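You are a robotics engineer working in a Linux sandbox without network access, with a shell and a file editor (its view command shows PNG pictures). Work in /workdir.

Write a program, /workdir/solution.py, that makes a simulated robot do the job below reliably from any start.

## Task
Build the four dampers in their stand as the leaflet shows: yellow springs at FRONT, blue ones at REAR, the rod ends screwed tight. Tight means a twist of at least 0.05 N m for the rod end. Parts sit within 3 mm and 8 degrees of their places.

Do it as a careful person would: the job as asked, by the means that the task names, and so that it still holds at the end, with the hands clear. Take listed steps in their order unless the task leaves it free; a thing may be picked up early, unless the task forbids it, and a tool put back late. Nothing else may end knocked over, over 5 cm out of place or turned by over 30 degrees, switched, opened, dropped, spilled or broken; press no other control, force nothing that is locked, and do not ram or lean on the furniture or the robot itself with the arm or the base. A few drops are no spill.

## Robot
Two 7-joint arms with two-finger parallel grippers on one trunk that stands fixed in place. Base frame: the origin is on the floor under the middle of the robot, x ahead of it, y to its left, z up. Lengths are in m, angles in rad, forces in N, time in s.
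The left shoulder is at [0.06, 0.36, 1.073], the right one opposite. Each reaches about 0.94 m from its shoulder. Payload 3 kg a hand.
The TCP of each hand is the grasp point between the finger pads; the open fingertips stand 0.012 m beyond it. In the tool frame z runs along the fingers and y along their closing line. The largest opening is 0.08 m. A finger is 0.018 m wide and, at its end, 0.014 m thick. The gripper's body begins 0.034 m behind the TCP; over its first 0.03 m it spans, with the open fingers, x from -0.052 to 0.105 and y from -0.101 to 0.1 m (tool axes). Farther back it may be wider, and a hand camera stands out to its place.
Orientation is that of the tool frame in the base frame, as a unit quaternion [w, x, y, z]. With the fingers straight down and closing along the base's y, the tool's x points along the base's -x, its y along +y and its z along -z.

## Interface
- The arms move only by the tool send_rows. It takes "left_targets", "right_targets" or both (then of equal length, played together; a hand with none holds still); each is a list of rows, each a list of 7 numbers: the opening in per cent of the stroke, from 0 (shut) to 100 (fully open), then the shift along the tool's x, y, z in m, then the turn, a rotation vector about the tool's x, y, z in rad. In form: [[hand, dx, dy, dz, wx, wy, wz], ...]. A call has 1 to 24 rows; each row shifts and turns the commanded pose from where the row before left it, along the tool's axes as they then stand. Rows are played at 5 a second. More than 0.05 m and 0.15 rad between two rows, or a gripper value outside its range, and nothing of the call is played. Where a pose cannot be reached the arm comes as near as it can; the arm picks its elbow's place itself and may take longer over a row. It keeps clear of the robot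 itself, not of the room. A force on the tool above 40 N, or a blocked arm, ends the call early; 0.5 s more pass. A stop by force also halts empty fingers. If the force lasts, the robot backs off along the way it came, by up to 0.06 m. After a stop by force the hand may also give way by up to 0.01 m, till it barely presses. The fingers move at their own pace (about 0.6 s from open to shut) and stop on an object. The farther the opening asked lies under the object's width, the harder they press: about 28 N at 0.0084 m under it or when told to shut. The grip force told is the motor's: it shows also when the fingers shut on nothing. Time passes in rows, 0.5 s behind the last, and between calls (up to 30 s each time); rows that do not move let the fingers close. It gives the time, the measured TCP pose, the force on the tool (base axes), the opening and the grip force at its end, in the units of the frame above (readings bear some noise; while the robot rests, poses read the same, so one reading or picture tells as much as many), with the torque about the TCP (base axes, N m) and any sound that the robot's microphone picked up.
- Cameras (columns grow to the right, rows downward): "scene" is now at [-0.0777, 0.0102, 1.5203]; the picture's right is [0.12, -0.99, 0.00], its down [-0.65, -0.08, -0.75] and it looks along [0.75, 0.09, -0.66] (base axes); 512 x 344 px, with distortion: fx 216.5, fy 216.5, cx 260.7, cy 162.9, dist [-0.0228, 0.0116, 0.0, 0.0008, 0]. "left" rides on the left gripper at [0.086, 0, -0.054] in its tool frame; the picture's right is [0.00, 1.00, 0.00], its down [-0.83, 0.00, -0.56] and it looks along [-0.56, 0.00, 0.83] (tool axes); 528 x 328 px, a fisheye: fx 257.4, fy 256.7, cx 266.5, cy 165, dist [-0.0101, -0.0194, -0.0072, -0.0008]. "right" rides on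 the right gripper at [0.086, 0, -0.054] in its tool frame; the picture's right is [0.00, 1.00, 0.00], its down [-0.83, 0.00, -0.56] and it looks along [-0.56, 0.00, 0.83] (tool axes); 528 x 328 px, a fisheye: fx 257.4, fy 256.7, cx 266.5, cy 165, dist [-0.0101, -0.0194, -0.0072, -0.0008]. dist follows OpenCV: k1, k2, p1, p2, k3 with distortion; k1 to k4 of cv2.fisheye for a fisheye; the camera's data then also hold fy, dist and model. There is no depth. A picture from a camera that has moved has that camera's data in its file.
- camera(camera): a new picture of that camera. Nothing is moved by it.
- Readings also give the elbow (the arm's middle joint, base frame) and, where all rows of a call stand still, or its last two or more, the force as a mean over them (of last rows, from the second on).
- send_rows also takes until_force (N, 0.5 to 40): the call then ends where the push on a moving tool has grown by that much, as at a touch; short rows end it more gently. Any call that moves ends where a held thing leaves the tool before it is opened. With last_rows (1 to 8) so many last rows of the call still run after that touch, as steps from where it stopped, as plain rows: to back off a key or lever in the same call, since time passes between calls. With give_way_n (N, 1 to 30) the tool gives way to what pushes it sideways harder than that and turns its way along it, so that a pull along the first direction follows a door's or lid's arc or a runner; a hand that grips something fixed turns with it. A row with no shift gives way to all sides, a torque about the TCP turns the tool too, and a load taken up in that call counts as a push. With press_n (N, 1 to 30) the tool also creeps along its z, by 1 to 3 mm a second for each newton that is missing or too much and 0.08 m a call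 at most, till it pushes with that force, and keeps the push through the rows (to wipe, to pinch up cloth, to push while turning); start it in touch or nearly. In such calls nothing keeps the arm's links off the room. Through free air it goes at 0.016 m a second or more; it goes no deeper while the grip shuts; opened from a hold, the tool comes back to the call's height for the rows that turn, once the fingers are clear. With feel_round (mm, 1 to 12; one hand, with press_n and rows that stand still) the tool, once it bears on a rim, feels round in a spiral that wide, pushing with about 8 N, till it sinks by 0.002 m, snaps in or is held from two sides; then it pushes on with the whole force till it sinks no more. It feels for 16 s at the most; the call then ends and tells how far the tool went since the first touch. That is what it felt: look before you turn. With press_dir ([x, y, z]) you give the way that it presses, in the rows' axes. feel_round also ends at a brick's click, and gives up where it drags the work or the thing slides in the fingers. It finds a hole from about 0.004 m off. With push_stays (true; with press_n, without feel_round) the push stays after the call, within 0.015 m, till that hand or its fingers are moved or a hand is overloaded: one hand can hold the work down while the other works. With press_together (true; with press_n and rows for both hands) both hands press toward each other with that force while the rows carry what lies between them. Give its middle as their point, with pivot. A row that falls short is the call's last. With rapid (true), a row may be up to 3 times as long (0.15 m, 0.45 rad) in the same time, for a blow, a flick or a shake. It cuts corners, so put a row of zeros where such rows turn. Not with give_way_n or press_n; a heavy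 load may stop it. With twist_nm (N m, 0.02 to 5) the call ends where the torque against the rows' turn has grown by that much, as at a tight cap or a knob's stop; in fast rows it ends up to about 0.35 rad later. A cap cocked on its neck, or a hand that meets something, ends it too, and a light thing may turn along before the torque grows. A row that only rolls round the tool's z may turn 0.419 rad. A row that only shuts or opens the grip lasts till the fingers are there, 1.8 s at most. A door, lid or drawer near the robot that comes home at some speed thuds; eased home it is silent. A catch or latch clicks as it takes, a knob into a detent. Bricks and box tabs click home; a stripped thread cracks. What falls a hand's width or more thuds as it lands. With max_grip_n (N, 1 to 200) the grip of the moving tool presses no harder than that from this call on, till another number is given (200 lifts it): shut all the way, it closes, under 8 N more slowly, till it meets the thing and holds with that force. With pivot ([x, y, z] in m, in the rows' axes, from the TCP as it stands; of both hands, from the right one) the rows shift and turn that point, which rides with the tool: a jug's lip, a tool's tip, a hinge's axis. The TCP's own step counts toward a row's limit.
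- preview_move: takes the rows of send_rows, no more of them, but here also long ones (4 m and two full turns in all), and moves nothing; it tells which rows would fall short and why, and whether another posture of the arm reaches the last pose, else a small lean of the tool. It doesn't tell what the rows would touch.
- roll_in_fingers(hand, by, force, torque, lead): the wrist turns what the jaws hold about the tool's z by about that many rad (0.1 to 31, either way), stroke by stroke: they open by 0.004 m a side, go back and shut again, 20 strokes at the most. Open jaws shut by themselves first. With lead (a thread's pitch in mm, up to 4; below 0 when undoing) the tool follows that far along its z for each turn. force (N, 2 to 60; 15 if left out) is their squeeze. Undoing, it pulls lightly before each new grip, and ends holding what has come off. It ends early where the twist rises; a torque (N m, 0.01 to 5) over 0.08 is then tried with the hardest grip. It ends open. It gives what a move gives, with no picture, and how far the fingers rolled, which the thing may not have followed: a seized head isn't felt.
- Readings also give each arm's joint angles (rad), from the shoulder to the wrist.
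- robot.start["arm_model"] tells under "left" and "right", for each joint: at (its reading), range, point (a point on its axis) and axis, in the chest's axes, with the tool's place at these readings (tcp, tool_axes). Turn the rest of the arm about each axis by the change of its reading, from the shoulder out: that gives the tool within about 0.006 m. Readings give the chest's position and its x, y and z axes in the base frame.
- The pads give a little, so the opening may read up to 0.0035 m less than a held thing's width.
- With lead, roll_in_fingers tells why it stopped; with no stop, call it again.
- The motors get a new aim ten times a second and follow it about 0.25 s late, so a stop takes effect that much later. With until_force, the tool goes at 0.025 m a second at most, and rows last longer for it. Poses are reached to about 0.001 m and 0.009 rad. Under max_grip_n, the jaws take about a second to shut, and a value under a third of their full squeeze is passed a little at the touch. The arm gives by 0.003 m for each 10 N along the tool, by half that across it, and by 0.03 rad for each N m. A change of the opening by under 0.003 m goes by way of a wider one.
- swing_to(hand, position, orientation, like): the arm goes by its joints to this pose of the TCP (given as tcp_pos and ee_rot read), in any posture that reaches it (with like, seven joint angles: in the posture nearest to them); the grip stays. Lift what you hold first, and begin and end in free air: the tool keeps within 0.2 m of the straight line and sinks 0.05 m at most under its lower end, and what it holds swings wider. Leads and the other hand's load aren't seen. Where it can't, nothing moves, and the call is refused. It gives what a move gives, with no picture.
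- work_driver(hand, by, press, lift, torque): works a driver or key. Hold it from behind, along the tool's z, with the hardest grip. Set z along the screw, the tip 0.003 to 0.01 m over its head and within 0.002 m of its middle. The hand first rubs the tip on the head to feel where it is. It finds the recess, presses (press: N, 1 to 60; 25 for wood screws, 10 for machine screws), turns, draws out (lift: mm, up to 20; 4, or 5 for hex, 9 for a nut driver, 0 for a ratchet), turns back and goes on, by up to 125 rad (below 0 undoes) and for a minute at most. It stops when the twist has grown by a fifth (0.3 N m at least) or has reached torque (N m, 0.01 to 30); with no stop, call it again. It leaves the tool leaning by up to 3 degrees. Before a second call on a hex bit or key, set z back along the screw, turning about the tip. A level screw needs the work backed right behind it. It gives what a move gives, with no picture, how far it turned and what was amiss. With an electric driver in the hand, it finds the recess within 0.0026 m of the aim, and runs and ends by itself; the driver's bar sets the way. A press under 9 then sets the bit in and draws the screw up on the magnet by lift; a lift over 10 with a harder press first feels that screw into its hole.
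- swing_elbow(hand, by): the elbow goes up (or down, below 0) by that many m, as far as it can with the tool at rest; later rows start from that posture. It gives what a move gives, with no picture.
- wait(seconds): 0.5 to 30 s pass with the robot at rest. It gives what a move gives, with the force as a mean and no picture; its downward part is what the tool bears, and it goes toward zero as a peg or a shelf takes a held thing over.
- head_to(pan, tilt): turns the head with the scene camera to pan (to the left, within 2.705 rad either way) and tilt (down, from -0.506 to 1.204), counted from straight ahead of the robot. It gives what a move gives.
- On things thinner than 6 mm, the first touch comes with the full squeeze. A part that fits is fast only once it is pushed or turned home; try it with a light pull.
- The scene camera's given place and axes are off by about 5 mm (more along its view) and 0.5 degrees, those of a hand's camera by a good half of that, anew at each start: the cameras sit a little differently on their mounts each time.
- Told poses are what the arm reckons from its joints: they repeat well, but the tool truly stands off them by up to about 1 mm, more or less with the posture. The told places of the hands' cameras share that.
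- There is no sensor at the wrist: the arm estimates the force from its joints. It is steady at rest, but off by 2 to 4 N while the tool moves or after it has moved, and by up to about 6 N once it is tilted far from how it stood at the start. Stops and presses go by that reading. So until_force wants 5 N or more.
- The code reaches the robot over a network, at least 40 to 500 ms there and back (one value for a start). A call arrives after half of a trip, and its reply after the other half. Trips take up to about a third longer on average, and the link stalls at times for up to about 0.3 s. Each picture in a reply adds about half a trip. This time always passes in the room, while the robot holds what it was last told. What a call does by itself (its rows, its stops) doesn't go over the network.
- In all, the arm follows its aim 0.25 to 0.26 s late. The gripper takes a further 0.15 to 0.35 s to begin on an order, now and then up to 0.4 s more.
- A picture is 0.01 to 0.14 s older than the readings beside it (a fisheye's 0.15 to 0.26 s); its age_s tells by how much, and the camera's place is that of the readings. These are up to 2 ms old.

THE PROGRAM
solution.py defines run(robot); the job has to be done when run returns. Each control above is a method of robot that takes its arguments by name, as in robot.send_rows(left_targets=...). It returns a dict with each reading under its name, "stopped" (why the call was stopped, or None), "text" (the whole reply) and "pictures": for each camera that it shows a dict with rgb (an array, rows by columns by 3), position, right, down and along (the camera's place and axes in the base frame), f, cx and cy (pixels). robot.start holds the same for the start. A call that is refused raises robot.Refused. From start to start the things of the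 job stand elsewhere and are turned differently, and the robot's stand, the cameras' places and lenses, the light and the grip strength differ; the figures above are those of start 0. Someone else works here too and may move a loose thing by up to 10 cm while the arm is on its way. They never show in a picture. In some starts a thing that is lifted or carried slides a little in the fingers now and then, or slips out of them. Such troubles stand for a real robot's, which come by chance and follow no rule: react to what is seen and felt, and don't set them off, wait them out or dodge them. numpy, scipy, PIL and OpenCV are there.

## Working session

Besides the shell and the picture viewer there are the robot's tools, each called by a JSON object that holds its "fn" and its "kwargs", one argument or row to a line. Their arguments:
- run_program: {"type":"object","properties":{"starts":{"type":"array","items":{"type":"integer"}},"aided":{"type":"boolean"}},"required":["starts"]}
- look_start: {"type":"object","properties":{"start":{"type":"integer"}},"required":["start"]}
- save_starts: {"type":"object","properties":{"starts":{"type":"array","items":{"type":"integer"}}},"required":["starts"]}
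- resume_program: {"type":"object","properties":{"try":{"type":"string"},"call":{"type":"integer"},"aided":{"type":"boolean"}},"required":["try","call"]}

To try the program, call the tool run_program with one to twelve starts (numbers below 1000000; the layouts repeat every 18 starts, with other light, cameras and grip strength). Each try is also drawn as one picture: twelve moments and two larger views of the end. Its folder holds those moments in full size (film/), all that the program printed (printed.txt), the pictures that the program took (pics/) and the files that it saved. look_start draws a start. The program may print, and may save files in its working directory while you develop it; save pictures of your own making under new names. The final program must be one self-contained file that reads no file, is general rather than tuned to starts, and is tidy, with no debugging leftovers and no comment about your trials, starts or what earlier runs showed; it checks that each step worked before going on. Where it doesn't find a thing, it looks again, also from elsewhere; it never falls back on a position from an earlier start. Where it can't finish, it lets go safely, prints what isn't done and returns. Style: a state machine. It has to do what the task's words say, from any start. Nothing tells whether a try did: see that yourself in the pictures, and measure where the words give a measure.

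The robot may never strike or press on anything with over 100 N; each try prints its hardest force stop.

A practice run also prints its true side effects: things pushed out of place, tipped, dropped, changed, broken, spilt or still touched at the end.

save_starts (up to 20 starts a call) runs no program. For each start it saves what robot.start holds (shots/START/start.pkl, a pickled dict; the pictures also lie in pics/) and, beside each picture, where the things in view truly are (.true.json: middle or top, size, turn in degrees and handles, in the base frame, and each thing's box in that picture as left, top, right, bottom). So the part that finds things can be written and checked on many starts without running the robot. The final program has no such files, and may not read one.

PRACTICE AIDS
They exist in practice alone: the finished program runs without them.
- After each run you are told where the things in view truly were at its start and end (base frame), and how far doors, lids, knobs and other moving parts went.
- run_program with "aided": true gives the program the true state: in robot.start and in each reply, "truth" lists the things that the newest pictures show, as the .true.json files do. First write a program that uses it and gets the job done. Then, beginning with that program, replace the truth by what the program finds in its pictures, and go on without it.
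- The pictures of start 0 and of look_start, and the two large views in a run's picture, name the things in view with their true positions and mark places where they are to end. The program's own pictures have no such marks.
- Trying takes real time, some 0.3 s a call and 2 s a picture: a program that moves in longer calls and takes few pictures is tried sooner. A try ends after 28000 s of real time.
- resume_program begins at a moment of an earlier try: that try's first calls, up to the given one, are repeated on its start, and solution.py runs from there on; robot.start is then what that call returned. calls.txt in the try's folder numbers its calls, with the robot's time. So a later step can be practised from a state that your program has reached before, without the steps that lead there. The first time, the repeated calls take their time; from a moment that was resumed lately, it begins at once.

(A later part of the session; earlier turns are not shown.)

```bash
cd /workdir && cat src/p3.py src/p0.py
```

```text
# ---------------------------------------------------------------- the arms

class Trouble(Exception):
    """A step did not work."""


class Arm:
    """One arm. Rows count from the commanded pose, so that pose is tracked here as aim and axes."""

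    def __init__(self, robot, hand):
        self.robot, self.hand, self.reply = robot, hand, robot.start
        self.aim, self.axes = self.pose()
        self.opening = min(self.width(), STROKE)
        self.shoulder = np.add(robot.start["chest position"], [0.06, 0.36 * SIDE[hand], 0.0])
        self.mount = np.zeros(6)

    def read(self, name):
        return self.reply[f"{self.hand}_{name}"]

    def pose(self):
        return np.array(self.read("tcp_pos")), Rotation.from_quat(np.roll(self.read("ee_rot"), -1)).as_matrix()

    def width(self):
        return self.read("gripper_width")

    def holds(self, grasp):
        return self.opening + 0.001 < self.width() < grasp.opening - 0.005 and self.read("grasp_force") > 3

    def look(self):
        return View(self.robot.camera(camera=self.hand)["pictures"][self.hand], self.mount, self.width())

    def azimuth(self, place):
        return np.arctan2(place[1] - self.shoulder[1], place[0] - self.shoulder[0])

    def middle_yaw(self, place):
        """The tool's yaw at which the wrist is in the middle of its range."""
        return self.azimuth(place) - WRIST_MIDDLE * SIDE[self.hand]

    def slack(self, place, axes):
        """How much of the arm's length is to spare at this pose."""
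        wrist = (place - self.shoulder) @ axes - [0.0, 0.0, 0.207]
        return 0.7194 - np.hypot(np.hypot(*wrist[:2]) - 0.088, wrist[2])

    def yaw_of(self, place, axes):
        """The yaw of these tool axes, counted within the wrist's range."""
        middle = self.middle_yaw(place)
        return middle + wrap(np.arctan2(-axes[0, 1] - axes[1, 0], axes[1, 1] - axes[0, 0]) - middle)

    def play(self, rows, **options):
        """Plays rows of shift and turn; tells whether they ran to their end."""
        for first in range(0, len(rows), 24):
            batch = np.round(rows[first:first + 24], 4)
            targets = [[float(100 * self.opening / STROKE), *row] for row in batch.tolist()]
            self.reply = self.robot.send_rows(**{f"{self.hand}_targets": targets}, **options)
            if self.reply["stopped"]:
                self.aim, self.axes = self.pose()
                return False
            for row in batch:
                self.aim, self.axes = self.aim + self.axes @ row[:3], self.axes @ turn(row[3:])
        return True

    def attitude(self, place, axes):
        """Tool axes as a tilt about the base's x and y, and a yaw."""
        return turn_vector(tipped(-axes[:, 2])) + UP * self.yaw_of(place, axes)

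    def turning(self, place, axes, count):
        """The tool's axes at count steps from the aim to a pose, by the way round that the wrist can take."""
        attitudes = np.linspace(self.attitude(self.aim, self.axes), self.attitude(place, axes), count + 1)
        return [turn([x, y, 0]) @ tool_axes(yaw) for x, y, yaw in attitudes]

    def push(self, place, axes=None, step=0.002, swing=0.05, **options):
        """Aims straight at a pose, whatever the hand touches; tells whether nothing stopped it."""
        axes = self.axes if axes is None else axes
        shift, spin = place - self.aim, self.attitude(place, axes) - self.attitude(self.aim, self.axes)
        count = int(max(np.linalg.norm(shift) / step, np.linalg.norm(spin) / swing)) + 1
        way = self.turning(place, axes, count)
        rows = [np.r_[shift @ now / count, turn_vector(now.T @ then)] for now, then in zip(way, way[1:])]
        return self.play(rows + [np.zeros(6)], **options)

    def move(self, place, axes=None, step=0.035, swing=0.12, **options):
        """Goes straight to a pose through free air and checks that it got there."""
        axes = self.axes if axes is None else axes
        for _ in range(3):
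            blocked = not self.push(place, axes, step, swing, **options) and "held thing" not in self.reply["stopped"]
            reached, reached_axes = self.pose()
            if np.linalg.norm(self.read("contact_force")) < 8:
                # The arm follows in small steps: only a miss beyond these is wholly an error of the tracking.
                self.aim = reached - 0.7 * np.clip(reached - self.aim, -0.0007, 0.0007)
                self.axes = reached_axes @ turn(-0.7 * np.clip(turn_vector(self.axes.T @ reached_axes), -0.006, 0.006))
            else:
                blocked = True
            if np.linalg.norm(reached - place) < 0.005 and np.linalg.norm(turn_vector(axes.T @ reached_axes)) < 0.05:
                return
            if blocked:
                break
        raise Trouble(f"the {self.hand} hand did not get to {np.round(place, 3)}")

    def settle(self, place, axes=None, step=0.01):
        """Moves to a pose as exactly as the arm can."""
        for _ in range(3):
            self.move(place, axes, step)
            if np.abs(self.pose()[0] - place).max() < 0.0006:
                break

    def rise(self):
        if self.aim[2] < CARRY_HEIGHT - 0.005:
            self.move(np.r_[self.aim[:2], CARRY_HEIGHT], step=0.012)

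    def travel(self, place, axes):
        """Goes to a pose over the top of everything on the bench."""
        self.rise()
        self.move(np.r_[place[:2], max(place[2], CARRY_HEIGHT)], axes)
        if place[2] < CARRY_HEIGHT:
            self.move(place, axes, step=0.015)

    def park(self):
        """Goes aside, and puts the elbow back into its first posture."""
        place, axes = np.array([0.5, 0.45 * SIDE[self.hand], 1.0]), tool_axes(0, 0.1)
        if np.linalg.norm(self.aim - place) < 0.01:
            return
        self.travel(place, axes)
        self.reply = self.robot.swing_to(hand=self.hand, position=place.tolist(),
                                         orientation=np.roll(Rotation.from_matrix(axes).as_quat(), 1).tolist(),
                                         like=list(self.robot.start[f"{self.hand}_joint angles"]))
        self.aim, self.axes = self.pose()

    def lower(self, place):
        """Lowers what is held until it rests, about at this place. Tells how much higher that is."""
        for depth in (0.001, 0.002, 0.003, 0.004, 0.005):
            free = self.push(place - UP * depth, step=0.004, until_force=14)
            if not free or self.pose()[0][2] - self.aim[2] > 0.0016:
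                break
        return self.pose()[0][2] - place[2]

    def roll(self, angle):
        """Turns the tool about its z; tells how far it got."""
        before, count = self.yaw_of(self.aim, self.axes), int(abs(angle) / 0.25) + 1
        self.play([[0, 0, 0, 0, 0, angle / count]] * count)
        return before - self.yaw_of(self.aim, self.axes)

    def set_jaws(self, opening):
        self.opening = opening
        for _ in range(2):
            if self.play([np.zeros(6)] * 8):
                break

    def set_gap(self, gap):
        """Sets the jaws like a spanner. Jaws that stop short of their order would clamp at the first touch."""
        for attempt in range(8):
            self.set_jaws(gap + 0.006 + 0.001 * attempt)
            self.set_jaws(gap + 0.0003 * (attempt % 3))
            if gap - 0.0006 < self.width() < self.opening:
                break

    def twist(self):
        """The torque on an eye that prises the jaws apart."""
        width = min(self.width(), EYE_DIAGONAL)
        lever = np.sqrt(EYE_DIAGONAL ** 2 - width ** 2) + 0.2 * width
        return self.read("grasp_force") * lever if width > self.opening else 0.0


# ---------------------------------------------------------------- planning a grasp

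class Grasp(namedtuple("Grasp", "cost hand part goal place axes opening")):
    """Takes a part to a goal. place and axes are the hand's pose in the part's own frame."""

    def hand_at(self, part):
        return part.foot + part.axes @ self.place, part.axes @ self.axes


def cheapest(grasps):
    return min(grasps, key=lambda grasp: grasp.cost)


def hand_boxes(opening):
    """The hand's shape in the tool frame, as rows of x from, to; |y| from, to; z from, to."""
    half = opening / 2
    return np.array([
        [-0.022, 0.022, 0, 0.102, -0.1, -0.034], [-0.052, -0.028, 0, 0.016, -0.083, -0.043],
        [0.07, 0.105, 0, 0.022, -0.08, -0.046], [0, 0.09, 0, 0.015, -0.11, -0.065],
        [-0.05, 0.05, 0, 0.05, -0.27, -0.1], [-0.012, 0.012, half, half + 0.026, -0.034, -0.018],
        [-0.011, 0.011, half, half + 0.02, -0.018, -0.01], [-0.009, 0.009, half, half + 0.014, -0.01, 0.012]])


def hand_hull(place, axes, opening):
    """Points all over a hand at this pose."""
    shares = shifts_within((0.5, 0.5, 0.5), 1 / 6) + 0.5
    points = np.concatenate([box[::2] + shares * (box[1::2] - box[::2]) for box in hand_boxes(opening)])
    return place + np.r_[points, points * [1, -1, 1]] @ axes.T


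def clearance(place, axes, opening, points):
    """The least distance, up to a centimetre, between the hand at this pose and the points or the bench."""
    boxes = hand_boxes(opening)
    up = np.array([axes[2, 0], -abs(axes[2, 1]), axes[2, 2]])
    least = place[2] + np.minimum(boxes[:, ::2] * up, boxes[:, 1::2] * up).sum(1).min() - BENCH_MIDDLE[2] + 0.003
    local = (points - place) @ axes
    local = local[local[:, 2] < 0.022]
    local[:, 1] = np.abs(local[:, 1])
    gaps = np.maximum(boxes[:, None, ::2] - local, local - boxes[:, None, 1::2])
    distances = np.linalg.norm(np.maximum(gaps, 0), axis=-1) + np.minimum(gaps.max(-1), 0)
    return distances.min(initial=min(least, 0.01))


def pose_cost(arm, place, axes, opening, obstacles):
    """How bad a pose of the hand is."""
    slack = min(arm.slack(place, axes), arm.slack(np.r_[place[:2], CARRY_HEIGHT], axes))
    yaw, tilt = arm.yaw_of(place, axes), np.arccos(np.clip(-axes[2, 2], -1, 1))
    sideways = abs(axes[:, 2] @ heading(arm.azimuth(place) + np.pi / 2))
    if slack < 0.012 or abs(yaw - arm.middle_yaw(place)) > 2.65 - sideways:
        return np.inf
    gap = clearance(place, axes, opening, obstacles)
    return (max(0.005 - gap, 0) * 1000 + max(0.001 - gap, 0) * 20000 + max(0.025 - slack, 0) * 100
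            + 0.3 * yaw ** 2 + tilt + tilt ** 2 + 8 * sideways ** 2)


def fingertip_depth(pitch):
    return 0.012 * np.cos(pitch) + 0.009 * abs(np.sin(pitch))


def top_grips(part, offered=False):
    """The ways to hold a part from its top, each as cost, place, axes and opening."""
    kind = KINDS[part.kind]
    count = 36 if part.kind != "rod end" else 4 if offered else 2
    for lift, pitch, k in product((0, 0.005) if offered else (0,), np.arange(0, 0.51, 0.1), range(count)):
        place = part.at(kind.grip + lift + fingertip_depth(pitch) - fingertip_depth(0))
        yield 600 * lift, place, part.axes @ tool_axes(2 * np.pi * k / count, pitch), kind.jaws[0]


def fallen_grips(part, height, most_pitch, skew=0.0):
    """The ways to take up a fallen part at this height on its axis. Jaws that close askew turn it."""
    floor, spot = max(part.hull()[:, 2].min(), BENCH_MIDDLE[2]), part.at(height)
    usual, thickness, _ = KINDS[part.kind].jaws
    yaws = part.bearing() + np.array([0, np.pi]) if part.lies() else middles(0, 2 * np.pi, 12)
    lifts = (0, 0.007) if part.length > 0.03 else (0,)
    across, along = np.cos(skew), abs(np.sin(skew))
    span = min((thickness + 0.018 * along) / across, thickness * across + part.length * along)
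    for yaw, pitch, lift in product(yaws, np.arange(-most_pitch, most_pitch + 0.01, 0.1), lifts):
        place = np.r_[spot[:2], max(spot[2], floor + 0.0015 + lift + fingertip_depth(pitch))]
        yield 400 * lift, place, tool_axes(yaw + skew, pitch), np.clip(usual + span - thickness, usual, STROKE)


def skew_cost(part, skew, obstacles):
    """How bad it is if closing jaws swing a fallen part round: it must not shove a tray."""
    walls = obstacles[obstacles[:, 2] > part.hull()[:, 2].min() + 0.004, :2]
    swung = part.turned(turn(UP * (skew if abs(skew) < 1.2 else 0.0)), part.length / 2)
    before, after = (np.mean(cdist(pose.hull()[:, :2], walls).min(1) < 0.007) for pose in (part, swung))
    return 3 * abs(skew) + 200 * max(after - before, 0)


def rate_grips(arm, part, grips, obstacles):
    """The grips as grasps that have no goal yet, the best first."""
    return sorted((Grasp(cost + pose_cost(arm, place, axes, opening, obstacles), arm.hand, part, None,
                         (place - part.foot) @ part.axes, part.axes.T @ axes, opening)
                   for cost, place, axes, opening in grips), key=lambda grasp: grasp.cost)


def plan_grasp(arm, part, grips, goals, obstacles, giver=None):
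    """The grip that leaves the hand most room, both at the part (and a hand that gives it) and at a goal."""
    grasps, known = rate_grips(arm, part, grips, obstacles if giver is None else giver), {}
    best = grasps[0]._replace(cost=np.inf)
    for grasp, goal in product(grasps, goals):
        if grasp.cost >= min(best.cost, WORST_COST):
            break
        place, axes = grasp.hand_at(goal)
        key = tuple(np.round(np.r_[place, axes.ravel(), grasp.opening], 3))
        if key not in known:
            known[key] = pose_cost(arm, place, axes, grasp.opening, obstacles)
        best = cheapest([best, grasp._replace(cost=grasp.cost + known[key], goal=goal)])
    return best


"""Builds four dampers in their stand: bodies, springs, cups, then rod ends screwed tight.

Lengths are in m, angles in rad, forces in N; positions are in the robot's base frame.
"""
from collections import Counter, namedtuple
from copy import copy
from itertools import combinations, product, takewhile

import cv2
import numpy as np
from scipy.spatial.distance import cdist
from scipy.spatial.transform import Rotation

MM = 0.001
UP = np.array([0.0, 0.0, 1.0])
HANDS = ("left", "right")
SIDE = {"left": 1.0, "right": -1.0}
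OTHER = {"left": "right", "right": "left"}


def turn(vector):
    return Rotation.from_rotvec(vector).as_matrix()


def turn_vector(matrix):
    return Rotation.from_matrix(matrix).as_rotvec()


def unit(vector):
    return vector / (np.linalg.norm(vector, axis=-1, keepdims=True) + 1e-12)


def heading(angle):
    return np.array([np.cos(angle), np.sin(angle), 0.0])


def wrap(angle, period=2 * np.pi):
    return (angle + period / 2) % period - period / 2


def tool_axes(yaw=0.0, pitch=0.0):
    """Fingers down, the camera facing along yaw; pitch tips the fingers forward."""
    return turn(UP * yaw) @ turn([0.0, -pitch, 0.0]) @ np.diag([-1.0, 1.0, -1.0])


def middles(low, high, count):
    """The middles of about count equal pieces of a range."""
    count = max(int(count), 1)
    return low + (np.arange(count) + 0.5) * (high - low) / count


def tipped(direction):
    """The shortest turn from straight up to this direction."""
    return turn(unit(np.cross(UP, direction)) * np.arccos(np.clip(unit(direction)[2], -1, 1)))
```

```bash
cd /workdir && cat src/p2.py
```

```text
# ---------------------------------------------------------------- the parts

class Part:
    """A part of some kind with its foot at a place. Its z runs from foot to top, its y across the flats."""

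    def __init__(self, kind, foot, axes=np.eye(3), shape=None):
        self.kind, self.foot, self.axes, self.match = kind, foot, axes, 0.0
        self.shape = np.array(shape or KINDS[kind].shape) * [MM, MM, MM, 1, 1]
        self.length = max(z + (half if axis == 2 else radius) for z, radius, half, axis, _ in self.shape)

    def posed(self, foot, axes=None, match=None):
        """The same part elsewhere."""
        part = copy(self)
        part.foot, part.axes, part.match = foot, self.axes if axes is None else axes, match or self.match
        return part

    def turned(self, rotation, height=0.0):
        """The same part, turned about the point at this height on its axis."""
        return self.posed(self.at(height) - height * rotation @ self.axes[:, 2], rotation @ self.axes)

    def hull(self, margin=0.0):
        """Points all over the part."""
        ring = np.array([heading(angle) for angle in middles(0, 2 * np.pi, 8)]) @ self.axes.T
        return np.concatenate([self.at(z + rise) + (radius + margin) * ring for z, radius, half, axis, _ in self.shape
                               for rise in np.linspace(-1, 1, 2 + int(half / 0.004)) * (half if axis == 2 else radius)])

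    def at(self, height):
        return self.foot + height * self.axes[:, 2]

    def clear(self):
        """Whether the pictures show it well enough for a find."""
        return self.match > KINDS[self.kind].match

    def confirmed(self):
        """Whether the pictures show it well enough for a part that is expected there."""
        return self.match > 0.62 * KINDS[self.kind].match

    def lean(self):
        return np.arccos(np.clip(self.axes[2, 2], -1, 1))

    def stands(self):
        return self.lean() < 0.8

    def lies(self):
        return 0.8 <= self.lean() < 2.4

    def bearing(self):
        """Where the top of a lying part points."""
        return np.arctan2(self.axes[1, 2], self.axes[0, 2])

    def spins(self, count, sweep=2 * np.pi):
        """The part at count turns about its own axis."""
        return [self.turned(turn(self.axes[:, 2] * sweep * k / count)) for k in range(count)]

    def yaw(self):
        return np.arctan2(self.axes[1, 0], self.axes[0, 0])

    def crossed(self, points, eye, beyond=False):
        """For each cylinder, whether it meets the lines of sight before the points, or beyond them."""
        start, ray = (points - self.foot) @ self.axes, (eye - points) @ self.axes * (-1 if beyond else 1) + 1e-12
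        hits = []
        for z, radius, half, axis, _ in self.shape:
            axis, place = int(axis), start - z * UP
            flat, course = np.delete(place, axis, 1), np.delete(ray, axis, 1)
            speed = (course ** 2).sum(1)
            nearest = -(flat * course).sum(1) / speed
            chord = np.sqrt(np.maximum(nearest ** 2 - ((flat ** 2).sum(1) - radius ** 2) / speed, 0))
            middle, span = -place[:, axis] / ray[:, axis], np.abs(half / ray[:, axis])
            hits.append(np.maximum(np.maximum(nearest - chord, middle - span), 0)
                        < np.minimum(nearest + chord, middle + span))
        return np.array(hits)

    def outline(self, eye, step=0.0015):
        """Points, tangents, outward directions and colours along the outline as seen from eye."""
        pieces = []
        for z, radius, half, axis, colour in self.shape:
            centre, along = self.at(z), self.axes[:, int(axis)]
            height = (eye - centre) @ along
            toward = eye - centre - height * along
            graze = np.arccos(min(radius / np.linalg.norm(toward), 1))
            plane = unit(np.array([toward, np.cross(along, toward)]))
            for sign in (-1, 1):
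                rise = middles(-half, half, 2 * half / step)[:, None] * along
                out = np.array([np.cos(graze), sign * np.sin(graze)]) @ plane
                pieces.append(np.broadcast_arrays(centre + radius * out + rise, along, out, colour))
                far = sign * height > half and colour != WHITE_WALL
                arc = (graze, 2 * np.pi - graze) if far else (-graze, graze)
                angles = middles(*arc, (arc[1] - arc[0]) * radius / step)
                out = np.c_[np.cos(angles), np.sin(angles)] @ plane
                pieces.append(np.broadcast_arrays(centre + radius * out + sign * half * along,
                                                  np.cross(along, out), out + sign * along, colour))
        points, tangents, outward, colours = np.concatenate(pieces, 1)
        beside = points + 0.0003 * outward
        alike = (self.shape[:, 4:] == colours[:, 0]) & (colours[:, 0] != WHITE_WALL)
        shown = ~(self.crossed(beside, eye) | self.crossed(beside, eye, beyond=True) & alike).any(0)
        return points[shown], tangents[shown], outward[shown], colours[shown, 0].astype(int)


class Underside(Part):
    """A body as seen from below, where the square foot of its lug stands out against the room."""

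    def __init__(self, body):
        super().__init__("body", body.foot, body.axes, KINDS["body"].shape[0:3:2])

    def outline(self, eye, step=0.0015):
        rows = box_outline((eye - self.foot) @ self.axes, UP * LUG_HALF[2], LUG_HALF, step / 4)
        points, tangents, outward = np.swapaxes(rows, 0, 1) @ self.axes.T
        shown = ~self.crossed(self.foot + points, eye, beyond=True).any(0)
        lug = self.foot + points[shown], tangents[shown], outward[shown], np.full(shown.sum(), BLACK)
        return [np.concatenate(pair) for pair in zip(super().outline(eye, step), lug)]


def stack(kinds, seat):
    """What shows of these kinds on a damper, as one part in the frame of another's seat."""
    shape = [(z + (KINDS[kind].seat - KINDS[seat.kind].seat) / MM, radius, half, axis, colour)
             for kind in kinds for z, radius, half, axis, colour in KINDS[kind].shape
             if axis == 2 and KINDS[kind].seat + z * MM > 0.009]
    return Part(seat.kind, seat.foot, seat.axes, shape)


def outline_match(views, part, shifts):
    """For each shift of the part, how much of its outline the views show, from 0 to 1."""
    total, seen = np.zeros(len(shifts)), 0.0
    for view in views:
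        points, tangents, outward, colours = part.outline(view.place, 0.0025)
        pixel, normal = view.edge_pixels(points, tangents, outward)
        middle = part.at(part.length / 2)
        pixels = pixel[:, None] + view.project(middle + shifts) - view.project(middle)
        inner, outer = (view.sample(pixels + side * normal[:, None], colours) for side in (-1.8, 1.8))
        coils = np.isin(colours, (YELLOW, BLUE))
        for side in (inner, outer) if coils.any() else ():
            side[coils] = cv2.dilate(side[coils], np.ones((3, 1)))
        contrast = np.tanh((inner - outer) / 0.15)
        contrast[colours == METAL] **= 2
        shown = view.sees(points)
        total += shown @ contrast / len(points)
        seen += shown.mean()
    return total / max(seen, min(0.6 * len(views), 1.5))


def best_match(views, parts, shifts):
    """The best of these parts at the best of these shifts."""
    matches = np.array([outline_match(views, part, shifts) for part in parts])
    which, where = np.unravel_index(matches.argmax(), matches.shape)
    return parts[which].posed(parts[which].foot + shifts[where], match=matches.max())


def fit_part(views, part, spread, frame=np.eye(3), pivot=0.0):
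    """Fits a part to edges. spread says how far it may shift and turn in frame, about a height on its axis."""
    centre = part.at(pivot)

    def moved(x, points):
        return centre + frame @ x[:3] + (points - centre) @ turn(frame @ x[3:]).T

    def misses(x):
        return np.concatenate([((view.project(moved(x, points)) - pixel) * normal).sum(1) * weight
                               for view, points, pixel, normal, weight in edges]) / 2

    x, found = np.zeros(6), part
    for reach in (4, 3, 2, 1.5):
        edges = []
        for view in views:
            outline = found.outline(view.place)
            points = part.foot + (outline[0] - found.foot) @ found.axes @ part.axes.T
            edges.append((view, points, *view.find_edges(*outline, reach)))
        x = improve(misses, x, np.zeros(6), np.maximum(spread, 1e-6), reach / 8)
        found = part.posed(moved(x, part.foot), turn(frame @ x[3:]) @ part.axes)
    found.match = outline_match(views, found, np.zeros((1, 3)))[0]
    return found


def shifts_within(half, step, frame=np.eye(3)):
    """A grid of shifts that fills a box."""
    ticks = [np.arange(-round(h / step), round(h / step) + 1) * step for h in half]
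    return np.stack(np.meshgrid(*ticks, indexing="ij"), -1).reshape(-1, 3) @ frame.T


def resting_poses(kind, floor, leans):
    """The ways in which a part can rest on a level floor with these leans."""
    poses = []
    for lean in leans:
        part = Part(kind, np.zeros(3), turn([lean, 0, 0]))
        if lean:
            part.foot[2] = -part.hull()[:, 2].min()
        yaws = middles(0, 2 * np.pi, 16 + 330 * part.length if part.lies() else 3 if kind == "rod end" else 1)
        poses += [part.posed(part.foot + UP * floor, turn(UP * yaw) @ part.axes) for yaw in yaws]
    return poses


def spot_parts(views, poses, centre, half):
    """Searches a patch of table for parts that rest like one of the poses. Gives them, the clearest first."""
    height, radius, _, _, colour = poses[0].shape[0]
    grid = table_grid(np.r_[centre[:2], poses[0].at(height)[2]], half, GRID_STEP)
    strength = cv2.dilate(blobs(views, grid, int(colour), max(2 * radius, 0.013)), np.ones((TILE, TILE)))
    tiles = (slice(TILE // 2, None, TILE),) * 2
    found = []
    for spot in grid[tiles][strength[tiles] > 0.15]:
        guesses = [pose.posed(pose.foot + (spot - pose.at(height)) * [1, 1, 0]) for pose in poses]
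        guess = best_match(views, guesses, shifts_within(np.array([1, 1, 0]) * TILE * GRID_STEP / 2, 0.0013))
        if guess.confirmed():
            found.append(fit_part(views, guess, np.array([0.003, 0.003, 0.0007, 0.005, 0.005, 0.3]), pivot=height))
    found.sort(key=lambda part: -part.match)
    return [part for k, part in enumerate(found)
            if all(np.linalg.norm(part.at(height) - other.at(height)) > 0.02 for other in found[:k])]


def measure_stray(views, guess):
    """Measures a part that was spotted outside its tray, from closer views."""
    middle = guess.length / 2
    tips = (-0.3, -0.15, 0, 0.15, 0.3) if guess.lies() else (0,)
    poses = [guess.turned(turn(UP * yaw) @ turn(guess.axes[:, 0] * tip), middle)
             for yaw in np.arange(-0.3, 0.31, 0.1) for tip in tips]
    poses += [pose.turned(turn(UP * np.pi), middle) for pose in poses]
    part = best_match(views, poses, shifts_within((0.008, 0.008, 0.007), 0.001) + UP * 0.003)
    tip = 0.1 if guess.lies() else 0.005
    part = fit_part(views, part, np.array([0.002, 0.002, 0.002, tip, tip, 0.1]), pivot=middle)
    return best_match(views, part.spins(18, np.pi), np.zeros((1, 3)))


def find_in_fingers(view, part, frame, pivot):
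    """Looks for a held part: as it was gripped, else slid down, else also tipped about the grip."""
    shifts, slides = shifts_within((0, 0.001, 0.001), 0.0005, frame), np.arange(-0.004, 0.025, 0.002)
    tips = np.arange(-6, 7) * 0.05 if part.length > 0.03 else [0]
    slides = slides[slides < part.length - pivot + 0.011]
    found, best = part, best_match([view], [part], shifts).match
    for angles, margin in (([0], 0.06), (tips, 0.1)):
        poses = [part.turned(turn(frame[:, 1] * angle), pivot) for angle in angles]
        other = best_match([view], [pose.posed(pose.at(-slide)) for pose in poses for slide in slides], shifts)
        if other.match > best + margin:
            found, best = other, other.match
    spread = np.array([0.0004, 0.0005, 0.0003 if found is part else 0.002, 0.01, 0.0005 / max(pivot, 0.01), 0.0])
    return fit_part([view], found, spread, frame, pivot)


def rose_with_hand(before, after, part):
    """Whether a part has kept its place in the picture rather than on the bench, while the hand rose."""
    points = part.hull()[:, None] + shifts_within((0.003, 0.003, 0), 0.0015)
    first, stayed, followed = (view.sample(view.project(spots), WHITE) for view, spots in
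                               ((before, points), (after, points), (after, points + after.place - before.place)))
    return np.abs(followed - first).mean() < np.abs(stayed - first).mean()


def measure_lug(view, body):
    """Gives a body turned about its axis as a view from below shows its lug."""
    found = best_match([view], Underside(body).spins(24, np.pi), shifts_within((0.001, 0.002, 0.003), 0.0005))
    found = fit_part([view], found, np.array([0.001, 0.001, 0.001, 0.03, 0.03, 0.3]), body.axes)
    seen = found.axes[:, 0] @ body.axes
    return body.turned(turn(body.axes[:, 2] * np.arctan2(seen[1], seen[0])))


def find_on_damper(views, seat, hinge):
    """Looks for a part on a damper that may lean about a hinge, from its seat up to where it goes on."""
    entry, middle = KINDS[seat.kind].entry, seat.length / 2
    poses = [pose.turned(turn(lean), hinge[2] - seat.foot[2]) for lean in shifts_within((0.35, 0.35, 0), 0.07)
             for pose in seat.spins(3 if seat.kind == "rod end" else 1, np.pi)]
    part = best_match(views, poses, shifts_within((0.0036, 0.0036, entry / 2 + 0.005), 0.0012) + UP * entry / 2)
    return fit_part(views, part, np.array([0.002, 0.002, 0.002, 0.03, 0.03, 0.1]), pivot=middle)


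def tray_row(parts, pegs):
    """Those of the parts that stand in one row of a tray, turned along it; a lone body is turned like its peg."""
    parts = [part for part in parts if part.clear()]
    rows = [parts[:1]]
    for first, last in combinations(parts, 2):
        step = TRAY_PITCH * unit(last.foot - first.foot)
        count = round(np.linalg.norm(last.foot - first.foot) / TRAY_PITCH)
        if count <= 3:
            rows.append([part for k in range(count + 1) for part in parts
                         if np.linalg.norm(part.foot - first.foot - k * step) < 0.004])
    row = max(rows, key=lambda members: sum(part.match for part in members))
    if len(row) < 2:
        return [part.posed(part.foot, peg.axes) for part, peg in product(row, pegs)
                if part.kind == "body" and np.linalg.norm(part.foot - peg.foot) < 0.01][:1] or row
    along = row[-1].foot - row[0].foot
    return [part.posed(part.foot, turn(UP * np.arctan2(along[1], along[0]))) for part in row]
```

```bash
cd /workdir && cat dev/lib.py dev/spy.py dev/dbg.py res.sh dr.sh mk.sh; ls dev
```

```text
import glob,json,pickle,sys,time,os
sys.path[:0]=['/workdir','/workdir/dev']
for f in ['p0','c0','p1','p2','p3','p4']:
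    if os.path.exists('/workdir/src/%s.py'%f): exec(compile(open('/workdir/src/%s.py'%f).read(),'/workdir/src/%s.py'%f,'exec'))
np.set_printoptions(suppress=True,linewidth=200,precision=2)
from mont import mont
def loadp(png):
    p=json.load(open(png[:-4]+'.json')); p['rgb']=cv2.imread(png)[...,::-1].copy(); return p
def gam(im,g=0.6): return (255*(np.clip(im,0,255)/255.)**g).astype(np.uint8)[...,::-1].copy()
def log(run):
    run=glob.glob('/workdir/runs/*%s'%run)[-1] if not run.startswith('/') else run
    L=[]
    with open(run+'/log.pkl','rb') as f:
        while True:
            try: L.append(pickle.load(f))
            except EOFError: return L
def tnear(d,name,p):
    T=[t for t in d.get('truth',[]) if name in t['name']]
    return min(T,key=lambda t:np.linalg.norm(np.array(t['centre'])-p),default=None)
def dump(L,a,b,names=('body','end')):
    for d in L:
        if not a<=d['n']<=b or d['call']=='camera': continue
        h='left' if 'left_targets' in d['kw'] or d['kw'].get('hand')=='left' else 'right'; rows=np.array(d['kw'].get(h+'_targets',[[0]*7])); p=np.array(d[h+'_tcp_pos'])
        T=[tnear(d,n,p) for n in names]
        print(d['n'],'ask %.1f'%(rows[0,0]*.8),'roll %.2f'%rows[:,6].sum(),'w %.1f'%(d[h+'_gripper_width']*1e3),d[h+'_grasp_force'],p*1e3,d[h+'_contact_force'],*[t and (np.round(np.array(t['centre'])*1e3).astype(int).tolist(),t['yaw'],t['tilt']) for t in T],'STOP' if d['stopped'] else '')
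def dump2(L,a,b):
    for p,d in zip(L,L[1:]):
        if not a<=d['n']<=b or d['call']=='camera': continue
        h='left' if 'left_targets' in d['kw'] or d['kw'].get('hand')=='left' else 'right'; rows=np.array(d['kw'].get(h+'_targets',[[0]*7])); P=np.array(d[h+'_tcp_pos'])
        R=Rotation.from_quat(np.roll(d[h+'_ee_rot'],-1)).as_matrix(); y=np.degrees(np.arctan2(-R[0,1],R[1,1])); e,b_=tnear(d,'end',P),tnear(d,'body',P)
        print(d['n'],'dt %.1f ask %.1f'%(d['time']-p.get('time',0),rows[0,0]*.8),'roll %.2f'%rows[:,6].sum(),'w %.1f'%(d[h+'_gripper_width']*1e3),d[h+'_grasp_force'],'eye',e['yaw'],'off %.0f'%wrap(e['yaw']-y,180),'body',b_['yaw'],b_['tilt'],'tz',d[h+'_torque'][2],'STOP' if d['stopped'] else '')
KIND={'damper body':'body','damper spring':'yellow spring','spring cup':'cup','rod end':'rod end'}
def tpart(t):
    p=Part(KIND[t['name']],np.array(t['centre']),turn(UP*np.radians(t['yaw']))); p.foot=p.foot-UP*p.length/2; return p
def zoom(v,parts,size=300,half=None,g=0.7,txt=''):
    p=parts[0]; P=p.outline(v.place)[0]; px=v.project(P); c=(px.max(0)+px.min(0))/2; half=half or (px.max(0)-px.min(0)).max()*0.65; s=size/2/half
    M=np.array([[-s,0,size/2+s*c[0]],[0,-s,size/2+s*c[1]]]); im=gam(cv2.warpAffine(v.image,M,(size,size),flags=cv2.INTER_CUBIC),g)
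    for p,col in zip(parts,[(0,0,255),(0,255,0),(255,0,255),(255,255,0)]*4):
        for q in v.project(p.outline(v.place)[0])@M[:,:2].T+M[:,2]: cv2.circle(im,tuple(np.round(q).astype(int).tolist()),1,col,-1)
    cv2.putText(im,txt,(2,12),0,0.4,(0,255,255)); return im
def data(): return pickle.load(open('/workdir/tmp/data.pkl','rb'))
def view(d,M): return View(d['pic'],M[d['kw']['camera']],d['opening'])
def hand_of(d): return 'left' if 'left_targets' in d['kw'] or d['kw'].get('hand')=='left' or d['kw'].get('camera')=='left' else 'right'
def yp(d):
    h=hand_of(d); R=Rotation.from_quat(np.roll(d[h+'_ee_rot'],-1)).as_matrix(); return '%d/%d'%(np.degrees(np.arctan2(-R[0,1],R[1,1])),np.degrees(np.arcsin(-R[2,0]*0.99999)))
def events(L,a=0,b=1e9):
    last={}
    for d in L:
        if 'left_tcp_pos' not in d: continue
        for k in range(4):
            c=np.array([.765,.0347+(1.5-k)*.056,.797]); t=tnear(d,'body',c)
            if not t: continue
            e=np.linalg.norm(t['centre']-c); s='ok' if e<0.003 and t['tilt']<4 else 'lean' if e<0.025 and t['tilt']>=4 else None
            if s and s!=last.get(k,'ok') and a<=d['n']<=b: print(d['n'],d['tag'],'socket',k,s,np.array(t['centre'])*1e3,t['tilt'],np.array(d[hand_of(d)+'_tcp_pos'])*1e3,yp(d))
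            if s: last[k]=s
def state(run,n=1e9):
    S=[]
    with open('/workdir/runs/%s/states.pkl'%run,'rb') as f:
        while True:
            try: S.append(pickle.load(f))
            except EOFError: return [s for s in S if s['n']<=n][-1]
def tpart2(t,kind=None):
    p=Part(kind or KIND[t['name']],np.array(t['centre']),turn(UP*np.radians(t['yaw']))); p.foot=p.foot-UP*p.length/2; return p
class Fake: pass
def job_for(run,n,L=None):
    L=L or log(run); s=state(run,n); r=Fake(); ds=[d for d in L if d['n']<=n]; r.start=[d for d in ds if 'left_tcp_pos' in d][-1]
    r.start.setdefault('chest position',[0,0,1.073]); j=Job(r); j.stand=s['stand']; j.done=set(s['done']); j.step=s['step']
    j.pegs=[Part(*p) for p in s['pegs']] if len(s['pegs']) and isinstance(s['pegs'][0],tuple) else []; j.stock=[Part(*p) for p in s['stock']]
    d=[d for d in ds if 'pic' in d][-1]; j.arm=j.arms[d['kw']['camera']]
    for h in HANDS: j.arms[h].mount=s['mount'][h]
    return j,view(d,s['mount']),d
def sets(pat='*'):
    for f in sorted(glob.glob('/workdir/tmp/set/%s.pkl'%pat)):
        yield (os.path.basename(f)[:-4],)+pickle.load(open(f,'rb'))
ORDER=['damper body','damper spring','spring cup','rod end']
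def true_socket(d,k):
    """kinds present in socket k by the truth, and the body's lean"""
    out=[]; lean=0
    for name,z,kind in zip(ORDER,(.797,.804,.832,.854),('body','yellow spring' if k<2 else 'blue spring','cup','rod end')):
        c=np.array([.765,.0347+(1.5-k)*.056,z]); t=tnear(d,name,c)
        if not t or abs(t['centre'][2]-z)>0.006 or np.linalg.norm(t['centre']-c)>0.03: break
        out.append(kind); lean=lean or t["tilt"]%180*(kind=="body")
    return out,lean
def job_of(stand,mount,d):
    r=Fake(); r.start=d['reply']; r.start.setdefault('chest position',[0,0,1.073]); j=Job(r); j.stand=stand; j.arm=j.arms[d['kw']['camera']]
    j.done={(kind,k) for k in range(4) for kind in true_socket(d,k)[0]}; w=d['tag'].split(); j.step=(' '.join(w[1:-1]),int(w[-1])); return j
def q(x): return 'n%d %s'%(len(x),np.round(np.percentile(x,[0,2,10,50,90,98,100]),2)) if len(x) else 'none'
def dump3(L,a,b):
    for p,d in zip(L,L[1:]):
        if not a<=d['n']<=b or d['call']=='camera': continue
        h=hand_of(d); rows=np.array(d['kw'].get(h+'_targets',[[0]*7])); P=np.array(d[h+'_tcp_pos'])
        R=Rotation.from_quat(np.roll(d[h+'_ee_rot'],-1)).as_matrix(); y=np.degrees(np.arctan2(-R[0,1],R[1,1])); e,b_=tnear(d,'end',P),tnear(d,'body',P)
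        print(d['n'],'r%.2f'%rows[:,6].sum(),'w%.1f'%(d[h+'_gripper_width']*1e3),d[h+'_grasp_force'],*np.round(P*1e3,1),'y%d'%y,'eye',*np.round(np.array(e['centre'])*1e3).astype(int),'off %.0f'%wrap(e['yaw']-y,180),'b',round(b_['centre'][2]*1e3),int(b_['yaw']),b_['tilt'],'STOP' if d['stopped'] else '')
import pickle
class Spy:
    def __init__(s,robot): s.r=robot; s.start=robot.start; s.Refused=robot.Refused; s.n=0; s.log=[]; s.truth=robot.start.get('truth',[]); s.w={h:robot.start[h+'_gripper_width'] for h in HANDS}; s.tag=''
    def __getattr__(s,name):
        def f(**kw):
            o=getattr(s.r,name)(**kw); s.n+=1; s.truth=o.get('truth',[])
            d={k:v for k,v in o.items() if k not in('pictures',)}; d.update(call=name,kw=kw,n=s.n,tag=s.tag)
            if name=='camera': d['pic']=o['pictures'][kw['camera']]; d['opening']=s.w.get(kw['camera'])
            else: s.w={h:o[h+'_gripper_width'] for h in HANDS}
            if o.get('stopped') and 'as much as' not in o['stopped'] and not (s.tag.startswith(('tighten','run_down')) and 'held' in o['stopped']): print('STOP',o['stopped'].split(';')[0][:90])
            with open('log.pkl','ab') as fh: pickle.dump(d,fh)
            return o
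        return f

_run=run
def _hook(name,after):
    f=getattr(Job,name)
    def g(self,*a,**k):
        if name in STATES: self.robot.tag='%s %s %s'%((name,)+self.step)
        pre=self.held; r=f(self,*a,**k)
        if after: after(self,r,pre,*a)
        return r
    g.__name__=name; setattr(Job,name,g)
def note(*a):
    with open('notes.txt','a') as f: print(*a,file=f)
np.set_printoptions(suppress=True,linewidth=200,precision=1)
STATES=('find_stand','find_part','choose_part','find_stray','pick_part','carry_part','insert_part','check_part','find_eye','run_down','tighten','inspect','recover','finish','examine','straighten','lay_aside','hold_out','take_over')
for n in STATES: _hook(n,None)
_hook('measure_held',lambda s,r,pre,v:note(s.robot.n,s.robot.tag,'held',s.held.foot*1e3,'lean %.1f'%np.degrees(s.in_hand().lean()),_err(s.robot,s.in_hand())))
_hook('lifts_damper',lambda s,r,pre,k:note(s.robot.n,s.robot.tag,'lifted',r))
_hook('measure_eye',lambda s,r,pre:note(s.robot.n,s.robot.tag,'sunk %.1f'%(r[1]*1e3)))
def _yp(A): return '%d/%d'%(np.degrees(np.arctan2(-A[0,1]-A[1,0],A[1,1]-A[0,0])),np.degrees(np.arcsin(-A[2,0]*0.99999)))
def _gr(s,r,pre,*a):
    g=s.grasp
    if g and (r is None or r==s.pick_part): note(s.robot.n,s.robot.tag,'GRASP',s.after_pick.__name__,g.hand,g.part.foot*1e3,'cost %.1f open %.0f'%(g.cost,g.opening*1e3),*([] if g.goal is None else [_yp(g.hand_at(g.part)[1]),_yp(g.hand_at(g.goal)[1]),g.goal.foot*1e3]),'w %.1f'%(s.arm.width()*1e3))
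_hook('close_on',_gr); _hook('find_stray',_gr)
_low=Arm.lower
def _l(self,p): h=_low(self,p); note(self.robot.n,self.robot.tag,'high %.1f'%(h*1e3)); return h
Arm.lower=_l
ROB=[]
import sys
def _wrapf(name):
    f=globals()[name]
    def g(views,p,*a,**k):
        r=f(views,p,*a,**k); R=ROB[0]; who=sys._getframe(1).f_code.co_name
        if who not in('spot_parts','measure_held') and (name=='fit_part' or who in('check_part','lifts_damper','run_down')): q=p[0] if isinstance(p,list) else p; note(R.n,R.tag,who,name[:3],r.kind,'m %.2f'%r.match,r.foot*1e3,'yaw %.0f lean %.0f'%(np.degrees(r.bearing() if r.lies() else r.yaw()),np.degrees(r.lean())),_err(R,r))
        return r
    globals()[name]=g
_wrapf('best_match'); _wrapf('fit_part')
_print=print
def print(*a,**k):
    if 'file' in k: return _print(*a,**k)
    _print(ROB[0].n,ROB[0].tag.split(' ',1)[-1],'::',*a); note(ROB[0].n,'PRINT',*a)
def _state(self):
    with open('states.pkl','ab') as f: pickle.dump(dict(n=self.robot.n,stand=self.stand,done=self.done,step=self.step,pegs=[(p.kind,p.foot,p.axes) for p in self.pegs],stock=[(p.kind,p.foot,p.axes) for p in self.stock],mount={h:a.mount for h,a in self.arms.items()}),f)
_hook('next_step',lambda s,r,pre:_state(s))
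def run(robot):
    ROB[:]=[Spy(robot)]; _run(ROB[0]); _print(' '*3000)

def _err(R,p):
    T=[t for t in R.truth if t['name'].endswith(p.kind.split()[-1])]; c=p.at(Part(p.kind,0).length/2)
    if not T: return ''
    t=min(T,key=lambda t:np.linalg.norm(t['centre']-c)); return 'err %s y%d t%d'%(np.round((c-t['centre'])*1e3).astype(int),t['yaw'],t['tilt'])
#!/bin/bash
# res.sh run call until maxset state extras...
python3 dev/mkres.py $1 $2; sed "s/%UNTIL%/$3/; s/%MAXSET%/$4/; s/%STATE%/$5/" dev/go.py > tmp/go.py; shift 5
./mk.sh src/p4.py dev/spy.py dev/dbg.py tmp/res.py tmp/go.py "$@"
#!/bin/bash
sed "s/%DROPS%/$1/; s/%NST%/$2/" dev/drop.py > tmp/drop.py; ./mk.sh src/p4.py dev/spy.py dev/dbg.py tmp/drop.py
#!/bin/bash
cd /workdir; cat src/p0.py src/c0.py src/p1.py $(ls src/p2.py 2>/dev/null) src/p3.py "$@" > solution.py; python3 -c "import ast;ast.parse(open('solution.py').read())"
ba.py
base.py
cam.py
dbg.py
drop.py
e1.py
e10.py
e11.py
e2.py
e3.py
e4.py
e5.py
e6.py
e7.py
e8.py
e9.py
fit_stand.py
go.py
lib.py
mkres.py
mkset.py
spy.py
story.py
t1.py
v1.py
v2.py
v3.py
v4.py
v5.py
v6.py
v7.py
v8.py
w1.py
w2.py
w3.py
w4.py
w5.py
w6.py
w7.py
w8.py
w9.py
x0.py
x1.py
x2.py
x3.py
x4.py
x5.py
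x6.py
x7.py
x8.py
x9.py
```

```bash
cd /workdir && python3 dev/story.py 047 | cut -c1-220 | head -120
```

```text
== runs/047_start16
76 carry: DROPPED at [766. 6. 842.] -> [740  46 763] y-5 t116
102 body 2 ms body m 0.75 [765.6 76.9 788.5] yaw -129 lean 120 err [ 0 -1 1] y-5 t116
102 body 2 GRASP hold_out left [765.6 76.9 788.5] cost 5.9 open 28 -128/11 -89/89 [650. 61.7 940.2] w 80.0
108 pick: the left hand did not get to [0.7 0.1 0.8]
134 body 2 ms body m 0.68 [767.7 76.5 784.9] yaw -130 lean 118 err [ 0 -2 0] y-6 t116
134 body 2 GRASP hold_out left [767.7 76.5 784.9] cost 5.6 open 28 -130/11 -89/89 [650. 60.2 938.9] w 80.0
219 insert: the body does not go in
254 body 2 ms body m 0.69 [659.4 37.2 755.8] yaw -33 lean 94 err [ 0 -1 0] y-126 t94
254 body 2 GRASP hold_out right [659.4 37.2 755.8] cost 1.6 open 28 -32/0 90/89 [650. 34.3 930.1] w 79.7
287 carry: the body slipped out of the fingers -> [819 -29 754] y53 t105
312 body 1 ms body m 0.68 [777.6 -9.8 767.1] yaw -27 lean 105 err [ 0 -1 0] y53 t105
312 body 1 GRASP lay_aside right [777.6 -9.8 767.1] cost 74.9 open 34 -9/17 0/17 [605.8 -71.3 767. ] w 80.0
319 pick: the right hand did not get to [ 0.8 -0. 0.8]
347 body 1 ms body m 0.64 [777.6 -9.8 767.1] yaw -27 lean 105 err [ 0 -2 0] y53 t105
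347 body 1 GRASP lay_aside right [777.6 -9.8 767.1] cost 76.4 open 34 -9/17 0/17 [605.8 -71.3 767. ] w 80.0
354 pick: the right hand did not get to [ 0.8 -0. 0.8]
390 body 1 ms body m 0.73 [777.4 -9. 767.3] yaw -27 lean 106 err [ 0 -1 0] y53 t105
390 body 1 GRASP lay_aside right [777.4 -9. 767.3] cost 76.1 open 34 -9/17 0/17 [605.8 -71.3 767.5] w 80.0
395 pick: the right hand did not get to [ 0.8 -0. 0.8]
423 body 1 ms body m 0.63 [777.6 -9.4 767.7] yaw -27 lean 106 err [ 0 -1 1] y53 t105
423 body 1 GRASP lay_aside right [777.6 -9.4 767.7] cost 82.2 open 34 -9/17 0/17 [605.9 -71.3 767.7] w 80.0
430 pick: the right hand did not get to [ 0.8 -0. 0.8]
458 body 0 ms body m 0.64 [777.5 -9.7 767.5] yaw -27 lean 106 err [ 0 -1 1] y53 t105
458 body 0 GRASP lay_aside right [777.5 -9.7 767.5] cost 80.4 open 34 -9/17 0/17 [605.9 -71.3 767.7] w 80.0
465 pick: the right hand did not get to [ 0.8 -0. 0.8]
493 body 0 ms body m 0.64 [777.2 -9.5 767.7] yaw -27 lean 105 err [ 0 -1 1] y53 t105
493 body 0 GRASP lay_aside right [777.2 -9.5 767.7] cost 82.9 open 34 -9/17 0/17 [605.8 -71.3 767.1] w 80.0
500 pick: the right hand did not get to [ 0.8 -0. 0.8]
536 body 0 ms body m 0.69 [777.5 -8.9 766.7] yaw -26 lean 105 err [ 0 -1 0] y53 t105
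536 body 0 GRASP lay_aside right [777.5 -8.9 766.7] cost 70.3 open 34 -9/17 0/17 [605.7 -71.3 766.9] w 79.8
541 pick: the right hand did not get to [ 0.8 -0. 0.8]
569 body 0 ms body m 0.42 [779. -17.2 756.6] yaw -9 lean 87 err [7 4 5] y53 t105
583 body 0 ms body m 0.74 [777.7 -9. 767.3] yaw -26 lean 106 err [0 0 0] y53 t105
583 body 0 GRASP lay_aside right [777.7 -9. 767.3] cost 67.8 open 34 -9/17 0/17 [605.9 -71.4 768. ] w 79.9
588 pick: the right hand did not get to [ 0.8 -0. 0.8]
616 body 2 ms body m 0.64 [777.8 -9.6 765.9] yaw -27 lean 105 err [ 0 -1 -1] y53 t105
616 body 2 GRASP lay_aside right [777.8 -9.6 765.9] cost 71.0 open 34 -9/17 0/17 [605.7 -71.3 766.7] w 80.0
623 pick: the right hand did not get to [ 0.8 -0. 0.8]
691 carry: DROPPED at [827. 253. 840.] -> tray
751 body 0 ms body m 0.74 [777.3 -9. 767.9] yaw -27 lean 106 err [ 0 -1 1] y53 t105
751 body 0 GRASP lay_aside right [777.3 -9. 767.9] cost 77.4 open 34 -9/17 0/17 [605.8 -71.3 767.4] w 80.0
756 pick: the right hand did not get to [ 0.8 -0. 0.8]
798 body 0 ms body m 0.70 [777. -9.2 767.8] yaw -26 lean 106 err [-1 -1 1] y53 t105
798 body 0 GRASP lay_aside right [777. -9.2 767.8] cost 77.0 open 34 -9/17 0/17 [605.8 -71.3 767.5] w 80.0
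803 pick: the right hand did not get to [ 0.8 -0. 0.8]
850 carry: DROPPED at [725. 36. 826.] -> [694 100 766] y-58 t0
880 bsp 3 ms bsp m 1.00 [693.9 99.3 741.3] yaw -162 lean 0 err [ 0 -1 1] y-58 t0
880 bsp 3 GRASP carry left [693.9 99.3 741.3] cost 0.5 open 34 -11/11 -10/11 [764.8 -50.4 778. ] w 79.7
891 carry: DROPPED at [721. 2. 814.] -> [676  54 766] y-59 t0
921 bsp 3 ms bsp m 1.00 [676.1 52.6 740.8] yaw 11 lean 0 err [ 0 -1 0] y-59 t0
921 bsp 3 GRASP carry left [676.1 52.6 740.8] cost 0.6 open 34 -9/11 -10/11 [764.8 -50.4 778. ] w 80.0
== runs/047_start17
97 carry: DROPPED at [838. 358. 842.] -> [822 377 766] y-176 t93
123 body 1 ms body m 0.62 [842.3 333. 765.8] yaw 114 lean 91 err [ 1 0 -1] y-176 t93
123 body 1 GRASP lay_aside left [842.3 333. 765.8] cost 4.6 open 34 97/0 0/0 [604.1 -99.2 752.9] w 79.5
163 body 1 ms body m 0.60 [602. -86.9 757.4] yaw -0 lean 98 err [-2 -1 0] y59 t97
163 body 1 GRASP hold_out right [602. -86.9 757.4] cost 0.4 open 28 0/0 89/89 [650. 31.7 930.4] w 79.9
239 carry: DROPPED at [714. 144. 823.] -> [631 235 752] y-122 t90
262 pick: the fingers did not get the ysp
288 ysp 1 ms ysp m 0.98 [609.2 249.1 750.7] yaw -31 lean 88 err [ 0 1 -1] y-122 t90
288 ysp 1 GRASP lay_aside left [609.2 249.1 750.7] cost 65.0 open 62 -121/-40 180/-40 [650. -59.4 750.9] w 79.9
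326 ysp 1 ms ysp m 0.97 [ 659.2 -116. 753.7] yaw -80 lean 88 err [-1 -1 2] y-169 t90
326 ysp 1 GRASP hold_out right [ 668.3 -166.4 753.7] cost 1.9 open 34 100/11 89/89 [650. 36.3 955.5] w 79.9
375 carry: DROPPED at [766. 119. 917.] -> [780 102 804] y-9 t25
388 pick: the left hand did not get to [0.8 0.1 0.8]
401 pick: the left hand did not get to [0.8 0.1 0.8]
414 pick: the left hand did not get to [0.8 0.1 0.8]
427 pick: the left hand did not get to [0.8 0.1 0.8]
440 pick: the left hand did not get to [0.8 0.1 0.8]
491 All four dampers are built and tight.
== runs/047_start19
100 carry: DROPPED at [765. 62. 856.] -> [838  45 751] y-85 t102
126 body 1 ms body m 0.76 [790.2 42.8 761.9] yaw 3 lean 103 err [-1 0 1] y-85 t102
126 body 1 GRASP hold_out left [790.2 42.8 761.9] cost 9.8 open 28 3/17 -89/89 [650. 45.9 932.5] w 79.5
214 insert: the body does not go in
252 body 1 ms body m 0.52 [650.4 30.6 756. ] yaw -3 lean 97 err [-1 -1 -2] y-90 t94
252 body 1 GRASP hold_out left [650.4 30.6 756. ] cost 1.6 open 28 -3/0 -90/89 [650. 37.1 930.3] w 79.8
255 pick: the body is no longer where it was
281 body 1 ms body m 0.56 [649.6 30.1 756. ] yaw -0 lean 95 err [-2 1 0] y-90 t94
281 body 1 GRASP hold_out right [649.6 30.1 756. ] cost 0.7 open 28 0/0 89/89 [650. 34.1 930.2] w 79.5
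336 carry: DROPPED at [764. 119. 841.] -> [714 138 754] y-71 t105
362 body 0 ms body m 0.73 [753.2 161.1 767.4] yaw -151 lean 105 err [-1 1 1] y-71 t105
362 body 0 GRASP lay_aside left [753.2 161.1 767.4] cost 4.8 open 61 -22/-5 -139/-5 [ 651.4 -131.3 766.8] w 80.1
407 body 0 ms body m 0.67 [ 632.7 -129.2 757.7] yaw 44 lean 98 err [0 1 0] y133 t97
407 body 0 GRASP hold_out left [ 632.7 -129.2 757.7] cost 2.5 open 28 44/0 -90/89 [650. 38.7 930.4] w 80.1
434 STOP stopped in row 8 (left hand): the arm was blocked (forearm on something outside)
434 take_over: the left hand did not get to [0.6 0.2 1. ]
436 STOP stopped in row 3 (left hand): the arm was blocked (forearm on something outside)
436 recover: the left hand did not get to [0.6 0.2 1. ]
438 STOP stopped in row 2 (left hand): the arm was blocked (forearm on something outside)
438 recover: the left hand did not get to [0.6 0.2 1. ]
440 STOP stopped in row 2 (left hand): the arm was blocked (forearm on something outside)
440 recover: the left hand did not get to [0.6 0.2 1. ]
442 STOP stopped in row 2 (left hand): the arm was blocked (forearm on something outside)
442 recover: the left hand did not get to [0.6 0.2 1. ]
444 STOP stopped in row 2 (left hand): the arm was blocked (forearm on something outside)
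444 recover: the left hand did not get to [0.6 0.2 1. ]
446 STOP stopped in row 2 (left hand): the arm was blocked (forearm on something outside)
446 recover: the left hand did not get to [0.6 0.2 1. ]
448 STOP stopped in row 2 (left hand): the arm was blocked (forearm on something outside)
448 recover: the left hand did not get to [0.6 0.2 1. ]
450 STOP stopped in row 2 (left hand): the arm was blocked (forearm on something outside)
450 finish: the left hand did not get to [0.6 0.2 1. ]
== runs/047_start20
95 carry: DROPPED at [793. 132. 842.] -> [784 160 757] y-35 t81
121 body 1 ms body m 0.73 [809.6 198. 748.6] yaw -123 lean 79 err [ 0 -1 0] y-35 t81
121 body 1 GRASP hold_out left [809.6 198. 748.6] cost 9.7 open 28 -123/5 -89/85 [650. 29.3 928.9] w 80.0
174 carry: DROPPED at [777. 132. 844.] -> [949  96 751] y-26 t97
202 choose: no body is seen that a hand can get at
231 choose: no body is seen that a hand can get at
260 choose: no body is seen that a hand can get at
289 choose: no body is seen that a hand can get at
318 choose: no body is seen that a hand can get at
360 carry: DROPPED at [640. 349. 824.] -> [662 215 752] y-76 t90
390 bsp 3 ms bsp m 0.85 [636.6 207.2 755.4] yaw 15 lean 94 err [-1 -1 2] y-76 t90
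390 bsp 3 GRASP hold_out left [685.9 220.6 755.4] cost 0.9 open 34 15/0 89/-89 [650. 35.9 956. ] w 80.0
== runs/047_start21
121 carry: DROPPED at [771. 176. 840.] -> [738 185 751] y-22 t94
147 body 0 ms body m 0.59 [756.4 229.4 756.8] yaw -114 lean 95 err [-1 1 1] y-22 t94
```

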